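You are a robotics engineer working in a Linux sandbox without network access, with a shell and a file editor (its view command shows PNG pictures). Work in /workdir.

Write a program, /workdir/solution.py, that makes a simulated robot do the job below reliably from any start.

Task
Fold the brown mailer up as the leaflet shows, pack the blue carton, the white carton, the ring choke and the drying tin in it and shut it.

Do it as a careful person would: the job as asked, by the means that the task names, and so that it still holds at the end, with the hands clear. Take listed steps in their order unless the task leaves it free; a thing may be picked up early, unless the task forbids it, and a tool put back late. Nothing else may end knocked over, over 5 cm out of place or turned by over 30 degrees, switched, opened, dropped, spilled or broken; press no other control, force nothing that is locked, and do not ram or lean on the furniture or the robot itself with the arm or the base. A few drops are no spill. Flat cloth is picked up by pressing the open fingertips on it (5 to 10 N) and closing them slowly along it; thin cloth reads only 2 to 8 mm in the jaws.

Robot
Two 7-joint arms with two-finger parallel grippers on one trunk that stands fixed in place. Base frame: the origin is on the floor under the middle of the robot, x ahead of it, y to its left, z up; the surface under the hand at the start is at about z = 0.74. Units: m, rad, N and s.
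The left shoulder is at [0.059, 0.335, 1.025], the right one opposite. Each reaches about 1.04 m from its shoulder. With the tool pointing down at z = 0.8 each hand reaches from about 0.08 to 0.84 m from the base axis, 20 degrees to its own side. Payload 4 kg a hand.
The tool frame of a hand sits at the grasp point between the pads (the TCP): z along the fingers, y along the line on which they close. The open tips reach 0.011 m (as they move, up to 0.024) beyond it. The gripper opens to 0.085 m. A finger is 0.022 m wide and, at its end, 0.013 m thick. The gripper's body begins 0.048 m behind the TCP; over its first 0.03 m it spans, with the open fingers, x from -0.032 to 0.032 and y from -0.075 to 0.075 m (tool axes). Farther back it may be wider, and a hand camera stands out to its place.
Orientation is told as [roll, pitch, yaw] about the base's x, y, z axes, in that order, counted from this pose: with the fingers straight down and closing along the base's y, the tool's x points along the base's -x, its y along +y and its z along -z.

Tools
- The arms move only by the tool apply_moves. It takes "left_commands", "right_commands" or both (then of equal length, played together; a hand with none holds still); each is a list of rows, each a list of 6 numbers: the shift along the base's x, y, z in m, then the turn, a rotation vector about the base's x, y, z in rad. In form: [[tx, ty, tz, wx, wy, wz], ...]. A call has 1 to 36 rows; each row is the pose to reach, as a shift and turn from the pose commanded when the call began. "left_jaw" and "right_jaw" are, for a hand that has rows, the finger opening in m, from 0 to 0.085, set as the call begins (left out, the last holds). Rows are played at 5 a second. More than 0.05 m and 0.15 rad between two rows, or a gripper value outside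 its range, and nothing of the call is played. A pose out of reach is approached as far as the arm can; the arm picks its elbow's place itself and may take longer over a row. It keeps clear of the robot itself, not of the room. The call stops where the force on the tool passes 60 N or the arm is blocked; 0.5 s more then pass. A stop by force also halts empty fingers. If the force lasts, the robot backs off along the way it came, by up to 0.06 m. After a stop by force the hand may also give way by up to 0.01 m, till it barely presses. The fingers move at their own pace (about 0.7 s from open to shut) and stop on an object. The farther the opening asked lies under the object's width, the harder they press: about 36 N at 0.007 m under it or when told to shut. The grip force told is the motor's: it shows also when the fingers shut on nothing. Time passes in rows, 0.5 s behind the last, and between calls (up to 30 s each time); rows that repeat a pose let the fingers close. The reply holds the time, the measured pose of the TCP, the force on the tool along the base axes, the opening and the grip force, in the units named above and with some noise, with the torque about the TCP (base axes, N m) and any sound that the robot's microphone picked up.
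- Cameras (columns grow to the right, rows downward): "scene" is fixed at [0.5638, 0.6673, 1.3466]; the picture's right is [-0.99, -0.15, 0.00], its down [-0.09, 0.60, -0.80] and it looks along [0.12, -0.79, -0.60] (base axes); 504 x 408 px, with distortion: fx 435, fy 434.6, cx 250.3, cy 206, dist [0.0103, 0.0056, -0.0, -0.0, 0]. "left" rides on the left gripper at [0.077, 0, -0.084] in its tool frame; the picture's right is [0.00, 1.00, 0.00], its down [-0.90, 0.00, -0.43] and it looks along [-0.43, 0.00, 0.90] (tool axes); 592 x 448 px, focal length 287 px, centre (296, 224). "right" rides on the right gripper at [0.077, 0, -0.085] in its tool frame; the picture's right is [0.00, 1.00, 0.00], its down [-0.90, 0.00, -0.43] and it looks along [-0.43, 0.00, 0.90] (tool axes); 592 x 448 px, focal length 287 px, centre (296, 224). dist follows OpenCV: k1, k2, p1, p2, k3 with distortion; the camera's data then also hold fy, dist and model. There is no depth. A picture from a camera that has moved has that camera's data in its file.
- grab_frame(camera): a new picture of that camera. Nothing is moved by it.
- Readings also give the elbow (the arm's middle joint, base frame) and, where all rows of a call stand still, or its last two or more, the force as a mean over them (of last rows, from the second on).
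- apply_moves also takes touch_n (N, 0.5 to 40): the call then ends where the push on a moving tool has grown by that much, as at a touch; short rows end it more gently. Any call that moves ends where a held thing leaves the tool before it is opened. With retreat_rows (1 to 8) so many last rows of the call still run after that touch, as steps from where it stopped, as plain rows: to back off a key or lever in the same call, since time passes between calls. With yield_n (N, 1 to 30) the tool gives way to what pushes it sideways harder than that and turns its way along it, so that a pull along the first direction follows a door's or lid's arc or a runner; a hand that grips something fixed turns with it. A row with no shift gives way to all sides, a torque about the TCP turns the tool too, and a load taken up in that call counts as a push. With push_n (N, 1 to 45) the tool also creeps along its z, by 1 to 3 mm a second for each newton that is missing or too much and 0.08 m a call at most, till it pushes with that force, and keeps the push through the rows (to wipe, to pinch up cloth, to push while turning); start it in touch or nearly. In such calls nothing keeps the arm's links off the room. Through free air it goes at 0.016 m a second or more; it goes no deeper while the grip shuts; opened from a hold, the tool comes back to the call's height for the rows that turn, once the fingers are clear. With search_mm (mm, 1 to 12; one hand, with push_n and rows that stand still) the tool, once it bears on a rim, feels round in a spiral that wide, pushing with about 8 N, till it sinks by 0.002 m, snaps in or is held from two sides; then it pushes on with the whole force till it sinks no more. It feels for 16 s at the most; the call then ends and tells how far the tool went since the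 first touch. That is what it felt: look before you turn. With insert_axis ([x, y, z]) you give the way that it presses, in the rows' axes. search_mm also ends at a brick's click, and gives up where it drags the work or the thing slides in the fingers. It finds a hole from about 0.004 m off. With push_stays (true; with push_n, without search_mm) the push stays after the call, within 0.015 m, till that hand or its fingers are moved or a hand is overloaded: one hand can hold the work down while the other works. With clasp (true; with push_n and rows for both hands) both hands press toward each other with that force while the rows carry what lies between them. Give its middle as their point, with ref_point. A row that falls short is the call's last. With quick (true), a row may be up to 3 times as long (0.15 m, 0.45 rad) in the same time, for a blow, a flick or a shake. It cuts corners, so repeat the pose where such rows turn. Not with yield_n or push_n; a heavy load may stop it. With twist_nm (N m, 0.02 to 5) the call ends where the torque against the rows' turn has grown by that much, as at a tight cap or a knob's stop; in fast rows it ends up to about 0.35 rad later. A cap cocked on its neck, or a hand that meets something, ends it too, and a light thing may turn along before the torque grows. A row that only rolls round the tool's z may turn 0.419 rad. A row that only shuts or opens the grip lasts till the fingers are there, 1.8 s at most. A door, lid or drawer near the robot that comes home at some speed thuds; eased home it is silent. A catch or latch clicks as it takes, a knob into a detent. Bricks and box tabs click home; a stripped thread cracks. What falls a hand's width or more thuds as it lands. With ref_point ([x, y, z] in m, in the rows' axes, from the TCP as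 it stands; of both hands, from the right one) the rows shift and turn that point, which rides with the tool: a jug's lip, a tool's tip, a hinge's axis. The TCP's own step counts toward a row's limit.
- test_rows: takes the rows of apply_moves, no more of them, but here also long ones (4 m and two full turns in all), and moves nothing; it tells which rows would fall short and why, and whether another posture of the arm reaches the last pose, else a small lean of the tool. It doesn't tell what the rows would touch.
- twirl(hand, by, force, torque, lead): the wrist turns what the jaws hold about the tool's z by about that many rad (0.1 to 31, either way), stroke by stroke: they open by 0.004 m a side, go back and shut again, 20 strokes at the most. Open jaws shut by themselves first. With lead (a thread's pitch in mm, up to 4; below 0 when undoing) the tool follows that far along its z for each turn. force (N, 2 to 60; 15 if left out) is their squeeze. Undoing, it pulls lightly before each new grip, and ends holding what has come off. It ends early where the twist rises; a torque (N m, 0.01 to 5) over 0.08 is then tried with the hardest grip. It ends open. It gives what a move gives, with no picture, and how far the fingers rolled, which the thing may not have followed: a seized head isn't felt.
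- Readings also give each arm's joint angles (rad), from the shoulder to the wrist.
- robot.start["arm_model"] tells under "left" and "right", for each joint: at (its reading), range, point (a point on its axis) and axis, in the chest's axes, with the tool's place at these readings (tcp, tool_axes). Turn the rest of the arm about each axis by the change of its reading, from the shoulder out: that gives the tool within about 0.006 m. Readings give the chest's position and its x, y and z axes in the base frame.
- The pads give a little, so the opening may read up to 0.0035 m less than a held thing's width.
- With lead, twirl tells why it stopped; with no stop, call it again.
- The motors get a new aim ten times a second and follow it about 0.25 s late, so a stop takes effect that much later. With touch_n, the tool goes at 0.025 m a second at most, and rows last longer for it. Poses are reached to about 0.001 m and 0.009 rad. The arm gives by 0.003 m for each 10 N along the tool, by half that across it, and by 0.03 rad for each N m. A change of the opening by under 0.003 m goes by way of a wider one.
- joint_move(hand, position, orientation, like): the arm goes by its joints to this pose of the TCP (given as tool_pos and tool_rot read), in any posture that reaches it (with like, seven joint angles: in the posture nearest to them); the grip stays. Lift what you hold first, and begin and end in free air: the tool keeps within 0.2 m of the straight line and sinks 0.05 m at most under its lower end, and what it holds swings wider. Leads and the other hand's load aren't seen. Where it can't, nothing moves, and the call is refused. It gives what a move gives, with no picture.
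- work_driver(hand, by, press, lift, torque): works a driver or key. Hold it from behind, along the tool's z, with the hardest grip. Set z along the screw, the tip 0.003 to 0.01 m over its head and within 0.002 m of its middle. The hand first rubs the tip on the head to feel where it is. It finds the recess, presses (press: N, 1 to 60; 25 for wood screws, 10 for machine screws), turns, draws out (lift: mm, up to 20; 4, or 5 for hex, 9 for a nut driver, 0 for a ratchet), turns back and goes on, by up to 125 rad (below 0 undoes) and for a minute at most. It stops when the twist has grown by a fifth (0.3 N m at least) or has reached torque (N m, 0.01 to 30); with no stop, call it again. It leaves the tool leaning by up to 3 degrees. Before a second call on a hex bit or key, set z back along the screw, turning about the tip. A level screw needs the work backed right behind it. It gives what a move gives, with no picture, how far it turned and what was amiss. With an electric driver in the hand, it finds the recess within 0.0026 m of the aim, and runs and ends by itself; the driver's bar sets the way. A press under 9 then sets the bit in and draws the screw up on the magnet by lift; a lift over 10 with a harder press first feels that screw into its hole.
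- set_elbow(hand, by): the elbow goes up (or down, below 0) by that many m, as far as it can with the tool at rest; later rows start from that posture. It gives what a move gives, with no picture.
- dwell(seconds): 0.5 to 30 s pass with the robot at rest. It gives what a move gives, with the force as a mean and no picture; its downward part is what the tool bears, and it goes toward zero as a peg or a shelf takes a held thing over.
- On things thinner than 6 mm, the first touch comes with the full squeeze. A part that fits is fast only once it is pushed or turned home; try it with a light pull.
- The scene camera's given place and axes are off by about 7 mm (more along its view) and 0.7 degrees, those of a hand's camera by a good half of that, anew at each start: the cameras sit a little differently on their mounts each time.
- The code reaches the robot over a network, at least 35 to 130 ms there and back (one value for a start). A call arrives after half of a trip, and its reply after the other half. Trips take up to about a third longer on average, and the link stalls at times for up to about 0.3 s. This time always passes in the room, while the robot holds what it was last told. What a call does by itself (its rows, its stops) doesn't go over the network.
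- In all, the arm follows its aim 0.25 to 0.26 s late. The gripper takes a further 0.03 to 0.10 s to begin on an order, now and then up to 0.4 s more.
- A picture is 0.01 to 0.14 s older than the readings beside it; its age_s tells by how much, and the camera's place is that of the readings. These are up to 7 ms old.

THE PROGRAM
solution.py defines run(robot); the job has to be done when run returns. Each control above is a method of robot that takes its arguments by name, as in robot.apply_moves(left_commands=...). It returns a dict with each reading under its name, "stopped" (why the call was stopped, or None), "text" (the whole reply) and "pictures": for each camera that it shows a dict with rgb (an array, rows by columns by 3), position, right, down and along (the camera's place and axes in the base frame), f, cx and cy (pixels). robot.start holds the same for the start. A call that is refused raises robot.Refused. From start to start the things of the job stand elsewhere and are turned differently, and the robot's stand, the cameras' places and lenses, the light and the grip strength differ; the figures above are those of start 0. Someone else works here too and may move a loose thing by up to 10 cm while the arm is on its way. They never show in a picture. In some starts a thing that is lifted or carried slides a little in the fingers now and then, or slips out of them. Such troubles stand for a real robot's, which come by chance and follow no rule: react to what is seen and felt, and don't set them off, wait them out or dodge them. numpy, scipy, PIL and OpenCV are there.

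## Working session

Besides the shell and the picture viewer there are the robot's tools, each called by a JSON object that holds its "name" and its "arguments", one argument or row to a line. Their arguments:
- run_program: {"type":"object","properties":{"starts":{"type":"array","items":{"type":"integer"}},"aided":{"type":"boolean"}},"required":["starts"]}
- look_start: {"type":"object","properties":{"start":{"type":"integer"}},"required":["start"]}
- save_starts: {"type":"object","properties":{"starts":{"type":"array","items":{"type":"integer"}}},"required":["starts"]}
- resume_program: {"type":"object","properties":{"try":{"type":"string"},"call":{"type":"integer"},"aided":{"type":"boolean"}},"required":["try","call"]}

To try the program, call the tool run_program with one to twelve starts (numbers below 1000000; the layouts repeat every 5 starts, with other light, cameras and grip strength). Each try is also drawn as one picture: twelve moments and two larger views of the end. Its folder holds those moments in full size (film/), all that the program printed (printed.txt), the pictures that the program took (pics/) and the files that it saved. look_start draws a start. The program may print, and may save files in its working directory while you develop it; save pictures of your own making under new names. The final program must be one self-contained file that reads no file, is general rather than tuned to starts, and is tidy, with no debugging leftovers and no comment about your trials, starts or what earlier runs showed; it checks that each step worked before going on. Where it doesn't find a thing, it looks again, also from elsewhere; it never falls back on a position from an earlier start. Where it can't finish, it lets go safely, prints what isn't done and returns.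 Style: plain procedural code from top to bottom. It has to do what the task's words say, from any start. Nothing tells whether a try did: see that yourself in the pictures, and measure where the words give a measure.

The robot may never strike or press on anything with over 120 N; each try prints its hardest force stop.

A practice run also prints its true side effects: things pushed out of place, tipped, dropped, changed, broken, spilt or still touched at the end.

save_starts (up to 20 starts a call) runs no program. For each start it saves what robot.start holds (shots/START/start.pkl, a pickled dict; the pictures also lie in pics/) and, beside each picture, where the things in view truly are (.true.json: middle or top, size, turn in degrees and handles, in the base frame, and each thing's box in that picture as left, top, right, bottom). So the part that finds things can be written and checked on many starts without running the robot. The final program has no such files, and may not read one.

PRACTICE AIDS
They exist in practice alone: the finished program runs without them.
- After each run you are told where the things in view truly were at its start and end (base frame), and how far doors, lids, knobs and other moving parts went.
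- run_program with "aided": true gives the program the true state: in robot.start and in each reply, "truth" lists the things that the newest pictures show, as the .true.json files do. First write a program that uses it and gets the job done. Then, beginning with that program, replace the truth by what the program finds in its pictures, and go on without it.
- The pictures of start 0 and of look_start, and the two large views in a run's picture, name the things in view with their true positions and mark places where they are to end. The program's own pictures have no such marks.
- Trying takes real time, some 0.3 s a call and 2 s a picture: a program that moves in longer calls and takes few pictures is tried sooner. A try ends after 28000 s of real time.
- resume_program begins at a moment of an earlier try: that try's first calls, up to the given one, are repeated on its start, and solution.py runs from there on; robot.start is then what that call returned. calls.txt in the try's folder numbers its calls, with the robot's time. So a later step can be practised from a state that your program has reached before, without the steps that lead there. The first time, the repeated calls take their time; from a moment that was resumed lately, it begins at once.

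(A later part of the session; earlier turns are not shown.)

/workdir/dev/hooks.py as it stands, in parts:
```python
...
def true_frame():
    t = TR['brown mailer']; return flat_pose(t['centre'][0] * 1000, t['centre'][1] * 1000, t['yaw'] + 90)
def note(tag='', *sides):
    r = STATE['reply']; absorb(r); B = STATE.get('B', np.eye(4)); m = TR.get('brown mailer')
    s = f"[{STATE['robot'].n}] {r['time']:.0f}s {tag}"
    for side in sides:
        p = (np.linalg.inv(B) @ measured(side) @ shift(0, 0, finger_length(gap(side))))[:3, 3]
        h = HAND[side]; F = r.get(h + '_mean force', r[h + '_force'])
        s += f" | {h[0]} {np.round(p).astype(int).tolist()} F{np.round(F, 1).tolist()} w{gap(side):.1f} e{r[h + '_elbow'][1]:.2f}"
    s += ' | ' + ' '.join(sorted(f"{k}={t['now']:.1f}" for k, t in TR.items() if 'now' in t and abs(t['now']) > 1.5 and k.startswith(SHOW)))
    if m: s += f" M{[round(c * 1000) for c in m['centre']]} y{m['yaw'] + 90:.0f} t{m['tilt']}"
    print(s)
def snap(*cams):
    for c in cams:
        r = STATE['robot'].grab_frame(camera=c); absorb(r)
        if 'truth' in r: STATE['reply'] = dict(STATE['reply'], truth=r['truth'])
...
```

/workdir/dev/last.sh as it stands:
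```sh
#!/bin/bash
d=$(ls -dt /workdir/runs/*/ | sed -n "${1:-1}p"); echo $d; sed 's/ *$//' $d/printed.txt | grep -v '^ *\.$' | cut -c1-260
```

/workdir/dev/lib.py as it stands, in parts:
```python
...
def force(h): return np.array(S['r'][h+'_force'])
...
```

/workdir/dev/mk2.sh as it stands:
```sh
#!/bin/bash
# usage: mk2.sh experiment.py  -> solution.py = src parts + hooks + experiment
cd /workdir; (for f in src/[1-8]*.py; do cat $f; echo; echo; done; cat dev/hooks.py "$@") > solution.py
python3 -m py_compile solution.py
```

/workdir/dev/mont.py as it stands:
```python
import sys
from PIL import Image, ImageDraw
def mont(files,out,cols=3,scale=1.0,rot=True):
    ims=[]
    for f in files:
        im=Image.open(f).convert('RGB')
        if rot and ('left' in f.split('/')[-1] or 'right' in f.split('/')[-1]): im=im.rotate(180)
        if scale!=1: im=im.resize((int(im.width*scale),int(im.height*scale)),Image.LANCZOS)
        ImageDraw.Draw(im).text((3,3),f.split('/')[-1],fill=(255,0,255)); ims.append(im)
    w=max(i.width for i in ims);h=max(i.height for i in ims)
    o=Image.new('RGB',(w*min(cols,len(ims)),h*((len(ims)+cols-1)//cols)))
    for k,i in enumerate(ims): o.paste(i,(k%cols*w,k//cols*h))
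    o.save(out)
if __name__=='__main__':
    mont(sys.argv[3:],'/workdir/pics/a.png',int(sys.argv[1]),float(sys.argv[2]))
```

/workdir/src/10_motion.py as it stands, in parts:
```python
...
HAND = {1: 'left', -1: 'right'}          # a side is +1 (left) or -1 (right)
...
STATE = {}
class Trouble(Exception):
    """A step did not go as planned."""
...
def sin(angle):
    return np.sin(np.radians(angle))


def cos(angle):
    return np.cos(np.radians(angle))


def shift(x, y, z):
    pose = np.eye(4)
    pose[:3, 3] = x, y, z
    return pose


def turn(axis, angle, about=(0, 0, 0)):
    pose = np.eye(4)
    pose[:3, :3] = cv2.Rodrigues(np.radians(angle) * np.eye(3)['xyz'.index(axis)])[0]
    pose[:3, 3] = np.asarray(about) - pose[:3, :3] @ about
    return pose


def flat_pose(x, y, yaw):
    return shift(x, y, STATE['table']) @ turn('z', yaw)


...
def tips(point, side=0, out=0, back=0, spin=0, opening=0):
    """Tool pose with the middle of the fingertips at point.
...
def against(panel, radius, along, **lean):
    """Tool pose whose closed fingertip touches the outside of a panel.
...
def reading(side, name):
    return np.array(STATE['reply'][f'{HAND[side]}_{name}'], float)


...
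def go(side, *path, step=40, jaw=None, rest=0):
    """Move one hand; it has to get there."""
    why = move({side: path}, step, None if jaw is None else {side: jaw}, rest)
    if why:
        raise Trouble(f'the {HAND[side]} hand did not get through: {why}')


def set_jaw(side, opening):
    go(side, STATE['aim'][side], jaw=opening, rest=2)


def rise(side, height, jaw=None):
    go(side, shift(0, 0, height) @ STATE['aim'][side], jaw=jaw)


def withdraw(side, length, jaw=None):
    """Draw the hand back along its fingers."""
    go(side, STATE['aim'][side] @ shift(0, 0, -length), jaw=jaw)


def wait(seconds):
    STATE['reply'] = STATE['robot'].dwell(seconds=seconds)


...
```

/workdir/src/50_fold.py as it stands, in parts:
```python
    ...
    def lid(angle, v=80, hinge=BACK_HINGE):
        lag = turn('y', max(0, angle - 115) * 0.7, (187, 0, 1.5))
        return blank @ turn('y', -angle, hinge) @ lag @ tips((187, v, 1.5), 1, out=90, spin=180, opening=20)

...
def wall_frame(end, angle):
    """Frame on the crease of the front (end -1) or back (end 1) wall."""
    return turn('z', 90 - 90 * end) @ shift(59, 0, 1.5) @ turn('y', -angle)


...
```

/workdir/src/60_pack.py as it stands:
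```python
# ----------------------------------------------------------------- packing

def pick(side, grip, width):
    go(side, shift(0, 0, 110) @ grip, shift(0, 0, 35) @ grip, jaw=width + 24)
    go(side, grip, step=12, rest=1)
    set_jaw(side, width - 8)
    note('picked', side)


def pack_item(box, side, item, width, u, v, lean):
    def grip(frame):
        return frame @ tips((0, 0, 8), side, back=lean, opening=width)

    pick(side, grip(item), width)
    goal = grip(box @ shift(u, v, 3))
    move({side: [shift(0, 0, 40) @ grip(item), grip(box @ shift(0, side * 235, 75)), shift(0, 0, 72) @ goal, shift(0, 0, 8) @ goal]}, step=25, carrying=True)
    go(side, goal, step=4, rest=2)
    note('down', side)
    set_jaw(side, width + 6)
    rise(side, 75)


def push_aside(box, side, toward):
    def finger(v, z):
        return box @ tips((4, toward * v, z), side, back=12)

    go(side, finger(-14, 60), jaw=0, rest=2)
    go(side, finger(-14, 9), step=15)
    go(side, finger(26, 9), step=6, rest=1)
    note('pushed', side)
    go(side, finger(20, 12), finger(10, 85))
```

View /workdir/pics/a.png

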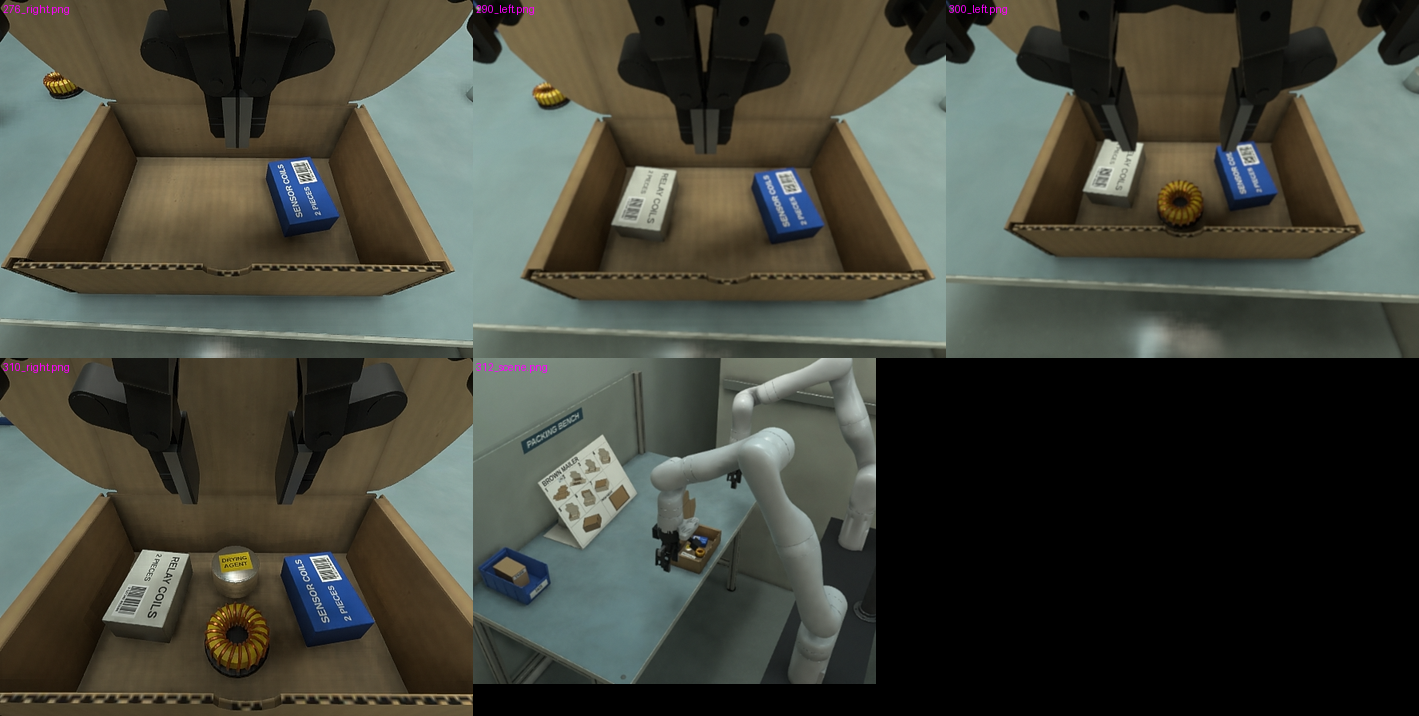

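```bash
cd /workdir && tail -2 runs/029_start2/calls.txt | tr '\n' ';'; sed -i 's/tips((4, toward \* v, z), side, back=12)/tips((7, toward * v, z), side, back=12)/' src/60_pack.py
cat > src/70_shut.py <<'EOF'
# ---------------------------------------------------------------- shutting

LID = 114.5             # from the lid's crease to the tuck's crease


def lid_frame(angle):
    """Frame on the lid's crease; the lid stands upright at 0 and is shut at 90."""
    return wall_frame(1, 89) @ shift(57.5, 0, 0) @ turn('y', -angle)


def wing_frame(side, angle):
    return lid_frame(0) @ turn('z', 90 * side) @ shift(87, 0, 0) @ turn('y', -angle)


def lid_grip(side, along, v):
    """Tool pose that pinches the upright lid from above, the fingertips along mm from its crease."""
    return tips((lid_frame(0) @ (along, v, 0, 1))[:3], side, out=12, spin=90)


def fold_wing(box, side):
    """One hand holds the top of the lid while a finger of the other pushes the wing round."""
    def push(angle):
        return box @ against(wing_frame(side, angle), 35, -70 * side, side=side, out=65, spin=180)

    grip = box @ lid_grip(-side, LID - 7, side * 40)
    go(side, box @ tips((20, side * 250, 150), side, out=40, spin=140), jaw=0)
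    go(-side, box @ tips((-10, -side * 120, 260), -side, out=12, spin=90), grip @ shift(0, 0, -80), jaw=50)
    go(-side, grip, step=20)
    set_jaw(-side, 0)
    go(-side, shift(0, 0, -2.5) @ grip, step=3, rest=2)
    note('pinched', -side)
    start = shift(12, 0, 0) @ push(0)
    go(side, shift(0, side * 55, 10) @ start, start, step=25)
    for a, b in ((0, 90), (90, 152)):
        go(side, *[push(x) for x in np.linspace(a, b, 7)], step=10, rest=3)
        snap('scene'); note(f'wing {b}', side, -side)
    wait(3)
    go(side, *[push(x) for x in (130, 110, 90, 70, 60)], shift(0, side * 60, 10) @ push(60), step=20)
    set_jaw(-side, 30)


def hold_box(box, side):
    def press(z):
        return box @ tips((-10, side * 103, z), side, out=35, spin=90)

    go(side, shift(0, side * 70, 0) @ press(110), press(72), jaw=0)
    go(side, press(54), step=4, rest=2)
    note('holding', side)


def crease_tuck(box, side):
    grip = lid_grip(side, LID + 11, 0)
    crease = (lid_frame(0) @ (LID, 0, 0, 1))[:3]
    go(side, box @ grip, step=15)
    set_jaw(side, 0)
    go(side, *[box @ turn('y', -a, crease) @ grip for a in np.linspace(0, TUCK, 12)], step=15, rest=2)
    snap('scene'); note('tuck', side, -side)
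    back = box @ turn('y', -55, crease) @ grip
    go(side, *[box @ turn('y', -a, crease) @ grip for a in (90, 72, 55)], step=15)
    set_jaw(side, 30)
    go(side, back @ shift(0, 0, -65))
    snap('scene'); note('tuck free')


def close_lid(box, side):
    def cradle(lid, tuck, lean, opening=32, depth=None):
        """The far fingertip on the lid and the near one on the tuck; lean is against the lid."""
        if depth is None:
            depth = opening * sin(lean) - ((opening * cos(lean) - 1.5) * cos(tuck) + 1.5) / sin(tuck)
        middle = lid_frame(lid) @ (LID - depth + opening / 2 * sin(lean), 0, opening / 2 * cos(lean) - 1.5, 1)
        return box @ tips(middle[:3], side, back=lid - 1 - lean, spin=90, opening=opening)

    go(side, shift(-20, 0, 0) @ cradle(0, 0, 0, depth=-65), shift(3, 0, 0) @ cradle(0, 0, 0, depth=-45), jaw=32)
    go(side, shift(3, 0, 0) @ cradle(0, 90, 0), cradle(0, 113, 0), step=6, rest=2)
    snap('scene'); note('cradled', side, -side)
    for angles in ((10, 20, 30), (40, 50), (57, 64), (71,)):
        go(side, *[cradle(a, 113, min(a / 2, 28)) for a in angles], step=8, rest=2)
        snap('scene'); note(f'lid {angles[-1]}', side, -side)
    go(side, *[cradle(71, 0, lean, depth=25) for lean in (40, 55, 70)], step=8, rest=2)
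    snap('scene'); note('let go', side, -side)
    go(side, *[cradle(a, 0, a - 1, depth=25) for a in (78, 85, 90, 94)], step=5, rest=2)
    snap('scene'); note('shut', side, -side)
    wait(5)
    rise(side, 60)
    snap('scene'); note('off')
EOF
cat > dev/x5.py <<'EOF'
TUCK = 105
def main(robot):
    global SHOW; SHOW = ('LL', 'RL', 'TF', 'L')
    snap('scene'); B = STATE['B'] = true_frame() if 'DRY' not in globals() else flat_pose(556, 0, 0)
    fold_wing(B, -1); withdraw(1, 80); go(1, B @ tips((-10, 150, 260), 1, out=12, spin=90))
    snap('scene'); B = STATE['B'] = true_frame(); note('wing free')
    fold_wing(B, 1); hold_box(B, 1); crease_tuck(B, -1); close_lid(B, -1)
    rise(1, 60); wait(10); snap('scene', 'left', 'right'); note('end')
EOF
sed -i "s/k.startswith(SHOW)/(k.startswith(tuple(x for x in SHOW if x != 'L')) or k in SHOW or not SHOW)/" dev/hooks.py
dev/mk2.sh dev/x5.py; python3 -W ignore dev/dry.py
```

```text
261 460.4 s apply_moves;262 460.5 s grab_frame;call 53 {'hands': 0} ['close_lid:499']
call 55 {'hands': 1} ['close_lid:501']
call 58 {'hands': 5} ['close_lid:504', 'rise:180']
call 60 {'hands': 5} ['rise:180']
calls 64 time 110
```

```bash
cd /workdir && sed -i 's/side, out=35, spin=90)$/side, out=35, spin=270)/' src/70_shut.py; dev/mk2.sh dev/x5.py; python3 -W ignore dev/dry.py
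```

```text
calls 64 time 110
```

{"name": "resume_program", "arguments": {
  "try": "runs/029_start2",
  "call": 261,
  "aided": true
}}

```text
start 2: the program ran to its end; ended at 585 s after 64 calls; force stops 0; side effects: sp box flap is still touched; picture: runs/030_start2/film.png
truly, at the start (base frame, m): brown mailer middle [0.602, 0.003, 0.741], turned -96.0 degrees; blue carton middle [0.609, -0.319, 0.751], turned -85.0 degrees; brown mailer inside top [0.606, 0.002, 0.743], turned -96.0 degrees; white carton middle [0.649, 0.289, 0.751], turned -58.0 degrees; ring choke middle [0.727, 0.217, 0.75], turned -57.0 degrees; drying tin middle [0.731, -0.298, 0.75], turned -84.0 degrees; brown mailer right inner wall middle [0.581, -0.188, 0.741], turned to 0.0 degrees (shut 90.0, open 0.0); brown mailer right wall top middle [0.585, -0.156, 0.741], turned to 0.0 degrees (shut 90.0, open 0.0); brown mailer right front ear middle [0.503, -0.108, 0.741], turned to -0.0 degrees (shut 90.0, open 0.0); brown mailer right outer wall middle [0.588, -0.124, 0.741], turned to -0.0 degrees (shut 90.0, open 0.0); brown mailer left front ear middle [0.529, 0.133, 0.741], turned to -0.0 degrees (shut 90.0, open 0.0); brown mailer left inner wall middle [0.623, 0.193, 0.741], turned to 0.0 degrees (shut 90.0, open 0.0); brown mailer left wall top middle [0.62, 0.162, 0.741], turned to 0.0 degrees (shut 90.0, open 0.0); brown mailer left outer wall middle [0.616, 0.13, 0.741], turned to -0.0 degrees (shut 90.0, open 0.0); brown mailer right back ear middle [0.675, -0.127, 0.741], turned to 0.0 degrees (shut 90.0, open 0.0); brown mailer front wall middle [0.515, 0.012, 0.741], turned to 0.0 degrees (shut 90.0, open 0.0)
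truly, at the end (base frame, m): brown mailer middle [0.578, 0.003, 0.741], turned -85.0 degrees; ring choke middle [0.558, 0.003, 0.753], turned -52.0 degrees; brown mailer tuck flap middle [0.511, -0.004, 0.849], turned to 40.4 degrees (shut 90.0, open 0.0); brown mailer left lid wing middle [0.566, 0.09, 0.809], turned to 88.1 degrees (shut 90.0, open 0.0); brown mailer left wall top middle [0.57, 0.097, 0.799], turned to 93.1 degrees (shut 90.0, open 0.0); brown mailer lid middle [0.586, 0.003, 0.827], turned to 60.3 degrees (shut 90.0, open 0.0); brown mailer left outer wall middle [0.57, 0.101, 0.771], turned to 89.5 degrees (shut 90.0, open 0.0); brown mailer left front ear middle [0.537, 0.094, 0.769], turned to 89.5 degrees (shut 90.0, open 0.0); brown mailer front wall middle [0.519, -0.003, 0.77], turned to 89.4 degrees (shut 90.0, open 0.0); brown mailer left inner wall middle [0.57, 0.094, 0.771], turned to 86.2 degrees (shut 90.0, open 0.0); brown mailer right wall top middle [0.587, -0.092, 0.799], turned to 94.4 degrees (shut 90.0, open 0.0); brown mailer back wall middle [0.637, 0.008, 0.771], turned to 91.3 degrees (shut 90.0, open 0.0); brown mailer right outer wall middle [0.587, -0.096, 0.771], turned to 89.5 degrees (shut 90.0, open 0.0)
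truly, parts that move: brown mailer right inner wall turns from 90 (shut) to 0 (open) degrees: 0 at the start, 0 to 84.9 on the way, 84.9 at the end; brown mailer right wall top turns from 90 (shut) to 0 (open) degrees: 0 at the start, 0 to 94.6 on the way, 94.4 at the end; brown mailer right front ear turns from 90 (shut) to 0 (open) degrees: -0 at the start, -0 to 89.5 on the way, 89.5 at the end; brown mailer right outer wall turns from 90 (shut) to 0 (open) degrees: -0 at the start, -0 to 89.5 on the way, 89.5 at the end; brown mailer left front ear turns from 90 (shut) to 0 (open) degrees: -0 at the start, -0 to 89.6 on the way, 89.5 at the end; brown mailer left inner wall turns from 90 (shut) to 0 (open) degrees: 0 at the start, 0 to 86.2 on the way, 86.2 at the end; brown mailer left wall top turns from 90 (shut) to 0 (open) degrees: 0 at the start, 0 to 93.6 on the way, 93.1 at the end; brown mailer left outer wall turns from 90 (shut) to 0 (open) degrees: -0 at the start, -0 to 89.8 on the way, 89.5 at the end
                                                                                                                                                                                                                                                                                                                                                                                                                                                                                                                                                                                                                                                                                                                                                                                                                                                                                                                                                                                                                                                                                                                                                                                                                                                                                                                                                                                                                   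                                                                                                                                                                                                                                                                                                                                                                                                                                                                                                                                                                                                                                                                                                                                                                                                                                                                                                                                                                                                                                                                                                                                                                               .
```

```bash
cd /workdir && dev/last.sh 1; d=$(ls -dt runs/*/ | head -1); python3 dev/mont.py 3 0.8 $(ls $d/pics/*.png | tail -3)
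```

```text
/workdir/runs/030_start2/
[6] 475s pinched | l [61, -42, 167] F[-0.1, 0.7, 2.8] w2.7 e0.17 | L=2.7 M[560, 3, 741] y2 t0
[9] 481s wing 90 | r [28, -96, 131] F[0.4, -1.5, 0.3] w0.1 e-0.39 | l [61, -42, 167] F[-0.8, 0.2, 3.7] w3.1 e0.16 | L=1.7 RLW=83.8 M[559, 4, 741] y1 t0
[11] 484s wing 152 | r [35, -66, 130] F[-0.8, -2.1, 0.3] w0.1 e-0.37 | l [62, -41, 167] F[0.2, 1.5, 3.5] w3.1 e0.17 | RLW=148.9 M[559, 5, 742] y2 t0
[17] 495s wing free | RLW=86.0 M[559, 5, 741] y2 t0
[22] 507s pinched | r [64, 38, 167] F[-0.0, -0.2, 3.1] w3.1 e-0.18 | RLW=86.0 M[559, 4, 741] y2 t0
[25] 513s wing 90 | l [27, 90, 131] F[1.0, 2.4, -0.1] w0.0 e0.37 | r [63, 38, 166] F[-1.5, -0.6, 3.9] w3.1 e-0.18 | LLW=89.9 M[557, 3, 741] y3 t0
[27] 516s wing 152 | l [34, 60, 132] F[-1.1, 0.8, 0.1] w0.0 e0.36 | r [64, 37, 166] F[0.2, -0.9, 3.5] w3.1 e-0.18 | LLW=150.8 M[558, 3, 741] y3 t0
[32] 529s holding | l [-10, 101, 57] F[0.1, 0.2, 2.4] w0.0 e0.23 | LLW=86.9 M[558, 3, 741] y3 t0
[36] 538s tuck | r [52, -3, 172] F[-0.0, -1.7, 0.0] w2.9 e0.09 | l [-10, 101, 56] F[0.3, 1.2, 1.0] w0.0 e0.24 | L=6.2 LLW=86.9 TF=100.7 M[568, 1, 742] y2 t0
[40] 543s tuck free | LLW=86.8 RLW=85.9 TF=51.7 M[569, 3, 741] y2 t0
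[43] 550s cradled | r [51, -3, 171] F[-0.7, -0.8, 11.8] w35.0 e-0.15 | l [-10, 101, 57] F[0.1, 0.9, 2.6] w0.0 e0.24 | L=6.5 LLW=86.8 RLW=85.9 TF=93.2 M[569, 3, 741] y2 t0
   !44 apply_moves stopped in row 11 (right hand): the held thing left the tool; the commanded pose is now the measured one
[46] 554s lid 30 | r [-2, -1, 140] F[-1.8, -2.1, 3.6] w31.8 e-0.15 | l [-9, 102, 56] F[0.7, 0.5, 4.2] w0.0 e0.24 | L=41.0 LLW=86.9 TF=80.9 M[576, 4, 741] y4 t0
[48] 557s lid 50 | r [-24, 1, 114] F[-1.1, 0.1, 2.0] w31.7 e-0.13 | l [-9, 102, 56] F[0.1, 0.8, 4.5] w0.0 e0.24 | L=57.4 LLW=87.9 TF=74.4 M[576, 4, 741] y4 t0
[50] 559s lid 64 | r [-33, 0, 93] F[-0.8, -0.4, 1.8] w31.7 e-0.07 | l [-9, 103, 55] F[-0.0, 0.7, 3.7] w0.0 e0.24 | L=68.8 LLW=88.3 TF=72.8 M[577, 4, 741] y5 t0
[52] 560s lid 71 | r [-36, 1, 81] F[-1.8, 0.6, 1.5] w31.7 e-0.02 | l [-9, 103, 55] F[0.1, 0.7, 3.3] w0.0 e0.24 | L=74.9 LLW=88.4 TF=71.5 M[578, 4, 741] y5 t0
[54] 563s let go | r [-40, 0, 92] F[0.5, -0.6, 1.7] w32.1 e-0.16 | l [-10, 103, 54] F[-0.3, 1.3, 1.8] w0.0 e0.24 | L=73.8 LLW=88.4 TF=51.6 M[579, 3, 741] y5 t0
[56] 566s shut | r [-42, 1, 63] F[1.4, -0.8, 11.9] w33.3 e-0.15 | l [-10, 103, 54] F[0.1, 0.8, 1.3] w0.0 e0.24 | L=87.7 LLW=88.8 TF=30.4 M[579, 3, 741] y5 t0
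[59] 573s off | L=60.4 LLW=88.1 TF=40.2 M[578, 3, 741] y5 t0
[64] 585s end | L=60.3 LLW=88.1 TF=40.4 M[578, 3, 741] y5 t0
```

View /workdir/pics/a.png

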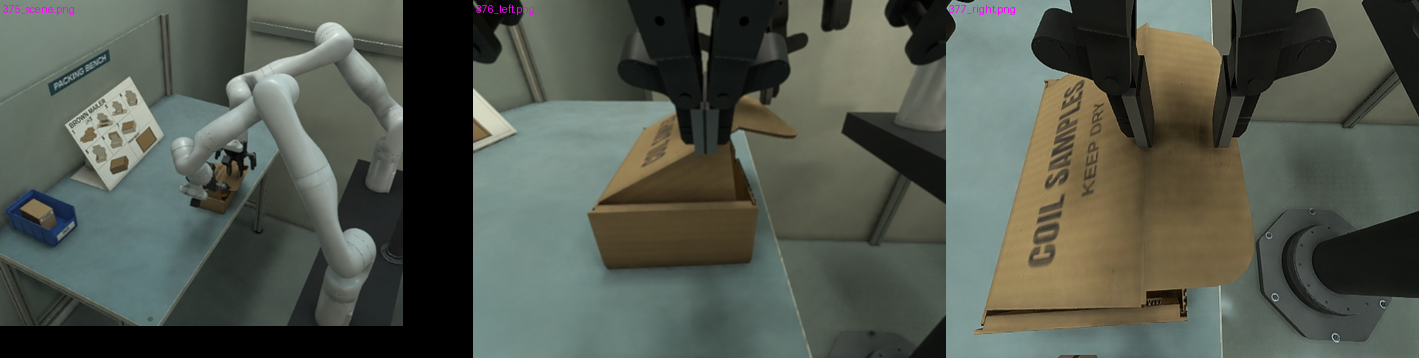

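```bash
cd /workdir && sed -n 289,295p runs/030_start2/calls.txt | tr '\n' ';'
python3 - <<'EOF'
p='src/10_motion.py'; s=open(p).read()
s=s.replace('''def withdraw(''','''def bear_down(side, force, most=20):
    """Lower the hand's aim, by most mm at the most, till it presses with about this force."""
    for _ in range(6):
        depth = min((force - reading(side, 'force')[2]) / 2, most)
        if depth < 1:
            break
        go(side, shift(0, 0, -depth) @ STATE['aim'][side], step=3, rest=2)
        most -= depth
    if reading(side, 'force')[2] < 0.6 * force:
        raise Trouble(f'the {HAND[side]} hand found nothing to press on')


def withdraw(''')
open(p,'w').write(s)
p='src/70_shut.py'; s=open(p).read()
s=s.replace("tips((-10, side * 103, z), side, out=35, spin=270)","tips((-10, side * 103, z), side, out=18, spin=270)")
s=s.replace("    go(side, press(54), step=4, rest=2)\n","    go(side, press(58), step=4, rest=2)\n    bear_down(side, 18)\n")
open(p,'w').write(s)
EOF
cat > dev/x5.py <<'EOF'
TUCK = 105
def main(robot):
    global SHOW; SHOW = ('TF', 'L')
    snap('scene'); B = STATE['B'] = true_frame() if 'DRY' not in globals() else flat_pose(556, 0, 0)
    hold_box(B, 1); crease_tuck(B, -1); close_lid(B, -1)
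    rise(1, 60); wait(10); snap('scene', 'left', 'right'); note('end')
EOF
dev/mk2.sh dev/x5.py
```

```text
289 519.8 s dwell;290 522.3 s apply_moves;291 523.7 s apply_moves;292 527.3 s apply_moves;293 529.4 s apply_moves;294 530.6 s apply_moves;295 532.2 s apply_moves;
```

{"name": "resume_program", "arguments": {
  "try": "runs/030_start2",
  "call": 291,
  "aided": true
}}

```text
start 2: the program ran to its end; ended at 564 s after 27 calls; force stops 0; side effects: sp box left roll is still touched; picture: runs/031_start2/film.png
truly, at the start (base frame, m): brown mailer middle [0.602, 0.003, 0.741], turned -96.0 degrees; blue carton middle [0.609, -0.319, 0.751], turned -85.0 degrees; brown mailer inside top [0.606, 0.002, 0.743], turned -96.0 degrees; white carton middle [0.649, 0.289, 0.751], turned -58.0 degrees; ring choke middle [0.727, 0.217, 0.75], turned -57.0 degrees; drying tin middle [0.731, -0.298, 0.75], turned -84.0 degrees; brown mailer right inner wall middle [0.581, -0.188, 0.741], turned to 0.0 degrees (shut 90.0, open 0.0); brown mailer right wall top middle [0.585, -0.156, 0.741], turned to 0.0 degrees (shut 90.0, open 0.0); brown mailer right front ear middle [0.503, -0.108, 0.741], turned to -0.0 degrees (shut 90.0, open 0.0); brown mailer right outer wall middle [0.588, -0.124, 0.741], turned to -0.0 degrees (shut 90.0, open 0.0); brown mailer left front ear middle [0.529, 0.133, 0.741], turned to -0.0 degrees (shut 90.0, open 0.0); brown mailer left inner wall middle [0.623, 0.193, 0.741], turned to 0.0 degrees (shut 90.0, open 0.0); brown mailer left wall top middle [0.62, 0.162, 0.741], turned to 0.0 degrees (shut 90.0, open 0.0); brown mailer left outer wall middle [0.616, 0.13, 0.741], turned to -0.0 degrees (shut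 90.0, open 0.0); brown mailer right back ear middle [0.675, -0.127, 0.741], turned to 0.0 degrees (shut 90.0, open 0.0); brown mailer front wall middle [0.515, 0.012, 0.741], turned to 0.0 degrees (shut 90.0, open 0.0)
truly, at the end (base frame, m): brown mailer middle [0.564, 0.003, 0.741], turned -86.0 degrees; blue carton middle [0.575, -0.05, 0.754], turned 12.0 degrees; brown mailer inside top [0.568, 0.004, 0.743], turned -86.0 degrees; white carton middle [0.567, 0.062, 0.754], turned -179.0 degrees; ring choke middle [0.544, 0.004, 0.753], turned -54.0 degrees; drying tin middle [0.592, 0.007, 0.753], turned -79.0 degrees; brown mailer left wall top middle [0.556, 0.098, 0.799], turned to 93.4 degrees (shut 90.0, open 0.0); brown mailer tuck flap middle [0.51, -0.001, 0.806], turned to 101.4 degrees (shut 90.0, open 0.0); brown mailer left lid wing middle [0.553, 0.09, 0.795], turned to 88.5 degrees (shut 90.0, open 0.0); brown mailer left outer wall middle [0.556, 0.102, 0.771], turned to 89.5 degrees (shut 90.0, open 0.0); brown mailer left inner wall middle [0.557, 0.094, 0.771], turned to 85.9 degrees (shut 90.0, open 0.0); brown mailer left front ear middle [0.523, 0.096, 0.769], turned to 89.5 degrees (shut 90.0, open 0.0); brown mailer lid middle [0.566, 0.004, 0.815], turned to 72.8 degrees (shut 90.0, open 0.0); brown mailer front wall middle [0.505, -0.001, 0.77], turned to 89.4 degrees (shut 90.0, open 0.0); brown mailer right wall top middle [0.571, -0.092, 0.799], turned to 94.2 degrees (shut 90.0, open 0.0); brown mailer right inner wall middle [0.571, -0.088, 0.77], turned to 85.1 degrees (shut 90.0, open 0.0)
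truly, parts that move: brown mailer right inner wall turns from 90 (shut) to 0 (open) degrees: 0 at the start, 0 to 85.1 on the way, 85.1 at the end; brown mailer right wall top turns from 90 (shut) to 0 (open) degrees: 0 at the start, 0 to 94.5 on the way, 94.2 at the end; brown mailer right front ear turns from 90 (shut) to 0 (open) degrees: -0 at the start, -0 to -0 on the way, -0 at the end; brown mailer right outer wall turns from 90 (shut) to 0 (open) degrees: -0 at the start, -0 to 89.5 on the way, 89.5 at the end; brown mailer left front ear turns from 90 (shut) to 0 (open) degrees: -0 at the start, -0 to 89.5 on the way, 89.5 at the end; brown mailer left inner wall turns from 90 (shut) to 0 (open) degrees: 0 at the start, 0 to 85.9 on the way, 85.9 at the end; brown mailer left wall top turns from 90 (shut) to 0 (open) degrees: 0 at the start, 0 to 93.6 on the way, 93.4 at the end; brown mailer left outer wall turns from 90 (shut) to 0 (open) degrees: -0 at the start, -0 to 90.4 on the way, 89.5 at the end
                                                                                                                                                                                                                                                                                                                                                                                                                                                                                                                                                                                                                                                                                                                                                                                                                                                                                                                                                                                                                                                                                                                                                                                                                                                                                                                                                                                                                       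                                                                                                                                                                                                                                                                                                                                                                                                                                                                                                                                                                                                                                                                                                                                                                                                                                                                                                                                                                                                                                                                                                                                                                           .
```

```bash
cd /workdir && dev/last.sh 1; d=$(ls -dt runs/*/ | head -1); python3 dev/mont.py 3 0.8 $(ls $d/pics/*.png | tail -3)
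```

```text
/workdir/runs/031_start2/
[5] 532s holding | l [-11, 102, 59] F[-5.1, 2.5, 18.3] w0.0 e0.16 |  M[558, 3, 741] y3 t0
[9] 541s tuck | r [51, 0, 172] F[-0.7, -2.4, 0.0] w3.2 e0.09 | l [-9, 101, 58] F[-3.0, 1.8, 17.8] w0.0 e0.17 | L=3.6 TF=103.6 M[559, 2, 742] y3 t0
[13] 546s tuck free |  M[560, 2, 741] y3 t0
[16] 553s cradled | r [49, 1, 172] F[-0.4, -0.9, 12.5] w33.8 e-0.15 | l [-9, 101, 58] F[-2.0, 1.0, 17.1] w0.0 e0.16 | L=2.7 TF=95.9 M[560, 2, 741] y3 t0
   !17 apply_moves stopped in row 5 (right hand): the held thing left the tool; the commanded pose is now the measured one
[19] 557s lid 30 | r [0, 0, 139] F[-1.2, -0.6, 4.2] w33.5 e-0.14 | l [-9, 101, 59] F[-5.2, 0.2, 22.1] w0.0 e0.17 | L=27.3 TF=109.7 M[561, 2, 741] y3 t0
[21] 559s lid 50 | r [-24, 0, 113] F[-1.6, 0.1, 3.4] w34.3 e-0.12 | l [-9, 101, 59] F[-4.9, 0.1, 21.8] w0.0 e0.17 | L=48.0 TF=106.7 M[561, 2, 741] y3 t0
[23] 561s lid 64 | r [-34, 0, 91] F[-1.2, -0.7, 1.8] w33.8 e-0.07 | l [-9, 101, 59] F[-4.7, -0.4, 21.9] w0.0 e0.17 | L=62.2 TF=105.8 M[561, 2, 741] y3 t0
[25] 563s lid 71 | r [-37, 0, 79] F[-1.5, -2.0, 1.6] w33.8 e-0.02 | l [-9, 101, 59] F[-4.6, -0.7, 21.3] w0.0 e0.17 | L=69.4 TF=105.0 M[561, 2, 741] y3 t0
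   !26 apply_moves stopped in row 3 (right hand): the held thing left the tool; the commanded pose is now the measured one
                                   ~~~~~~~~~^^^^^^^
  File "solution.py", line 512, in close_lid
    go(side, *[cradle(71, 0, lean, depth=25) for lean in (40, 55, 70)], step=8, rest=2)
    ~~^^^^^^^^^^^^^^^^^^^^^^^^^^^^^^^^^^^^^^^^^^^^^^^^^^^^^^^^^^^^^^^^^^^^^^^^^^^^^^^^^
  File "solution.py", line 170, in go
    why = move({side: path}, step, None if jaw is None else {side: jaw}, rest)
  File "solution.py", line 147, in move
    reply = STATE['reply'] = STATE['robot'].apply_moves(**call)
                             ~~~~~~~~~~~~~~~~~~~~~~~~~~^^^^^^^^
  File "solution.py", line 555, in f
    r = getattr(s.r, name)(**k); s.n += 1; absorb(r)
    return self._answer()
           ~~~~~~~~~~~~^^
Refused: row 1 steps farther than a row can; nothing moved
```

View /workdir/pics/a.png

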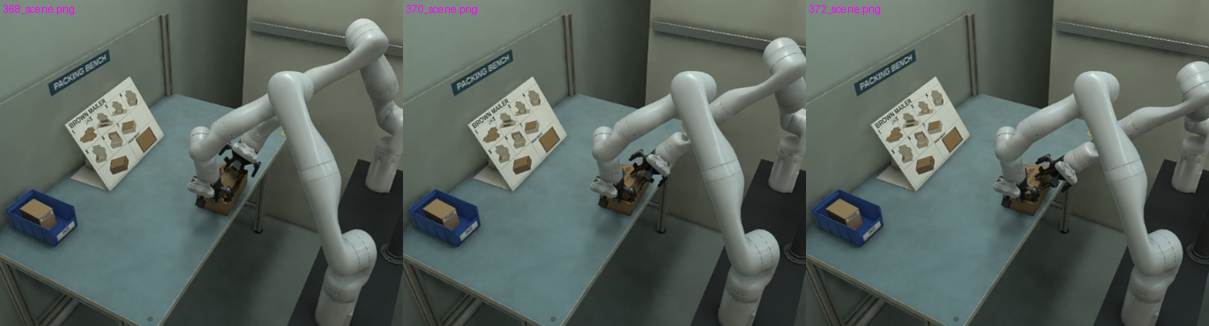

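```bash
cd /workdir; ls; ls src dev; wc -l src/*.py dev/*.py
```

```text
__pycache__
dev
pics
runs
shots
solution.py
src
start0
dev:
dry.py
e1.py
e2.py
e3.py
e4.py
e5.py
e6.py
e7.py
hooks.py
j7.py
kin.py
last.sh
lib.py
mk.sh
mk2.sh
mont.py
t.py
vis.py
x1.py
x2.py
x3.py
x4.py
x5.py

src:
10_motion.py
50_fold.py
60_pack.py
70_shut.py
  206 src/10_motion.py
  189 src/50_fold.py
   31 src/60_pack.py
   86 src/70_shut.py
   81 dev/dry.py
   17 dev/e1.py
   20 dev/e2.py
   44 dev/e3.py
   26 dev/e4.py
   22 dev/e5.py
   14 dev/e6.py
   20 dev/e7.py
   52 dev/hooks.py
   28 dev/j7.py
   43 dev/kin.py
   92 dev/lib.py
   15 dev/mont.py
   57 dev/t.py
   19 dev/vis.py
   20 dev/x1.py
   10 dev/x2.py
    7 dev/x3.py
   13 dev/x4.py
    6 dev/x5.py
 1118 total
```

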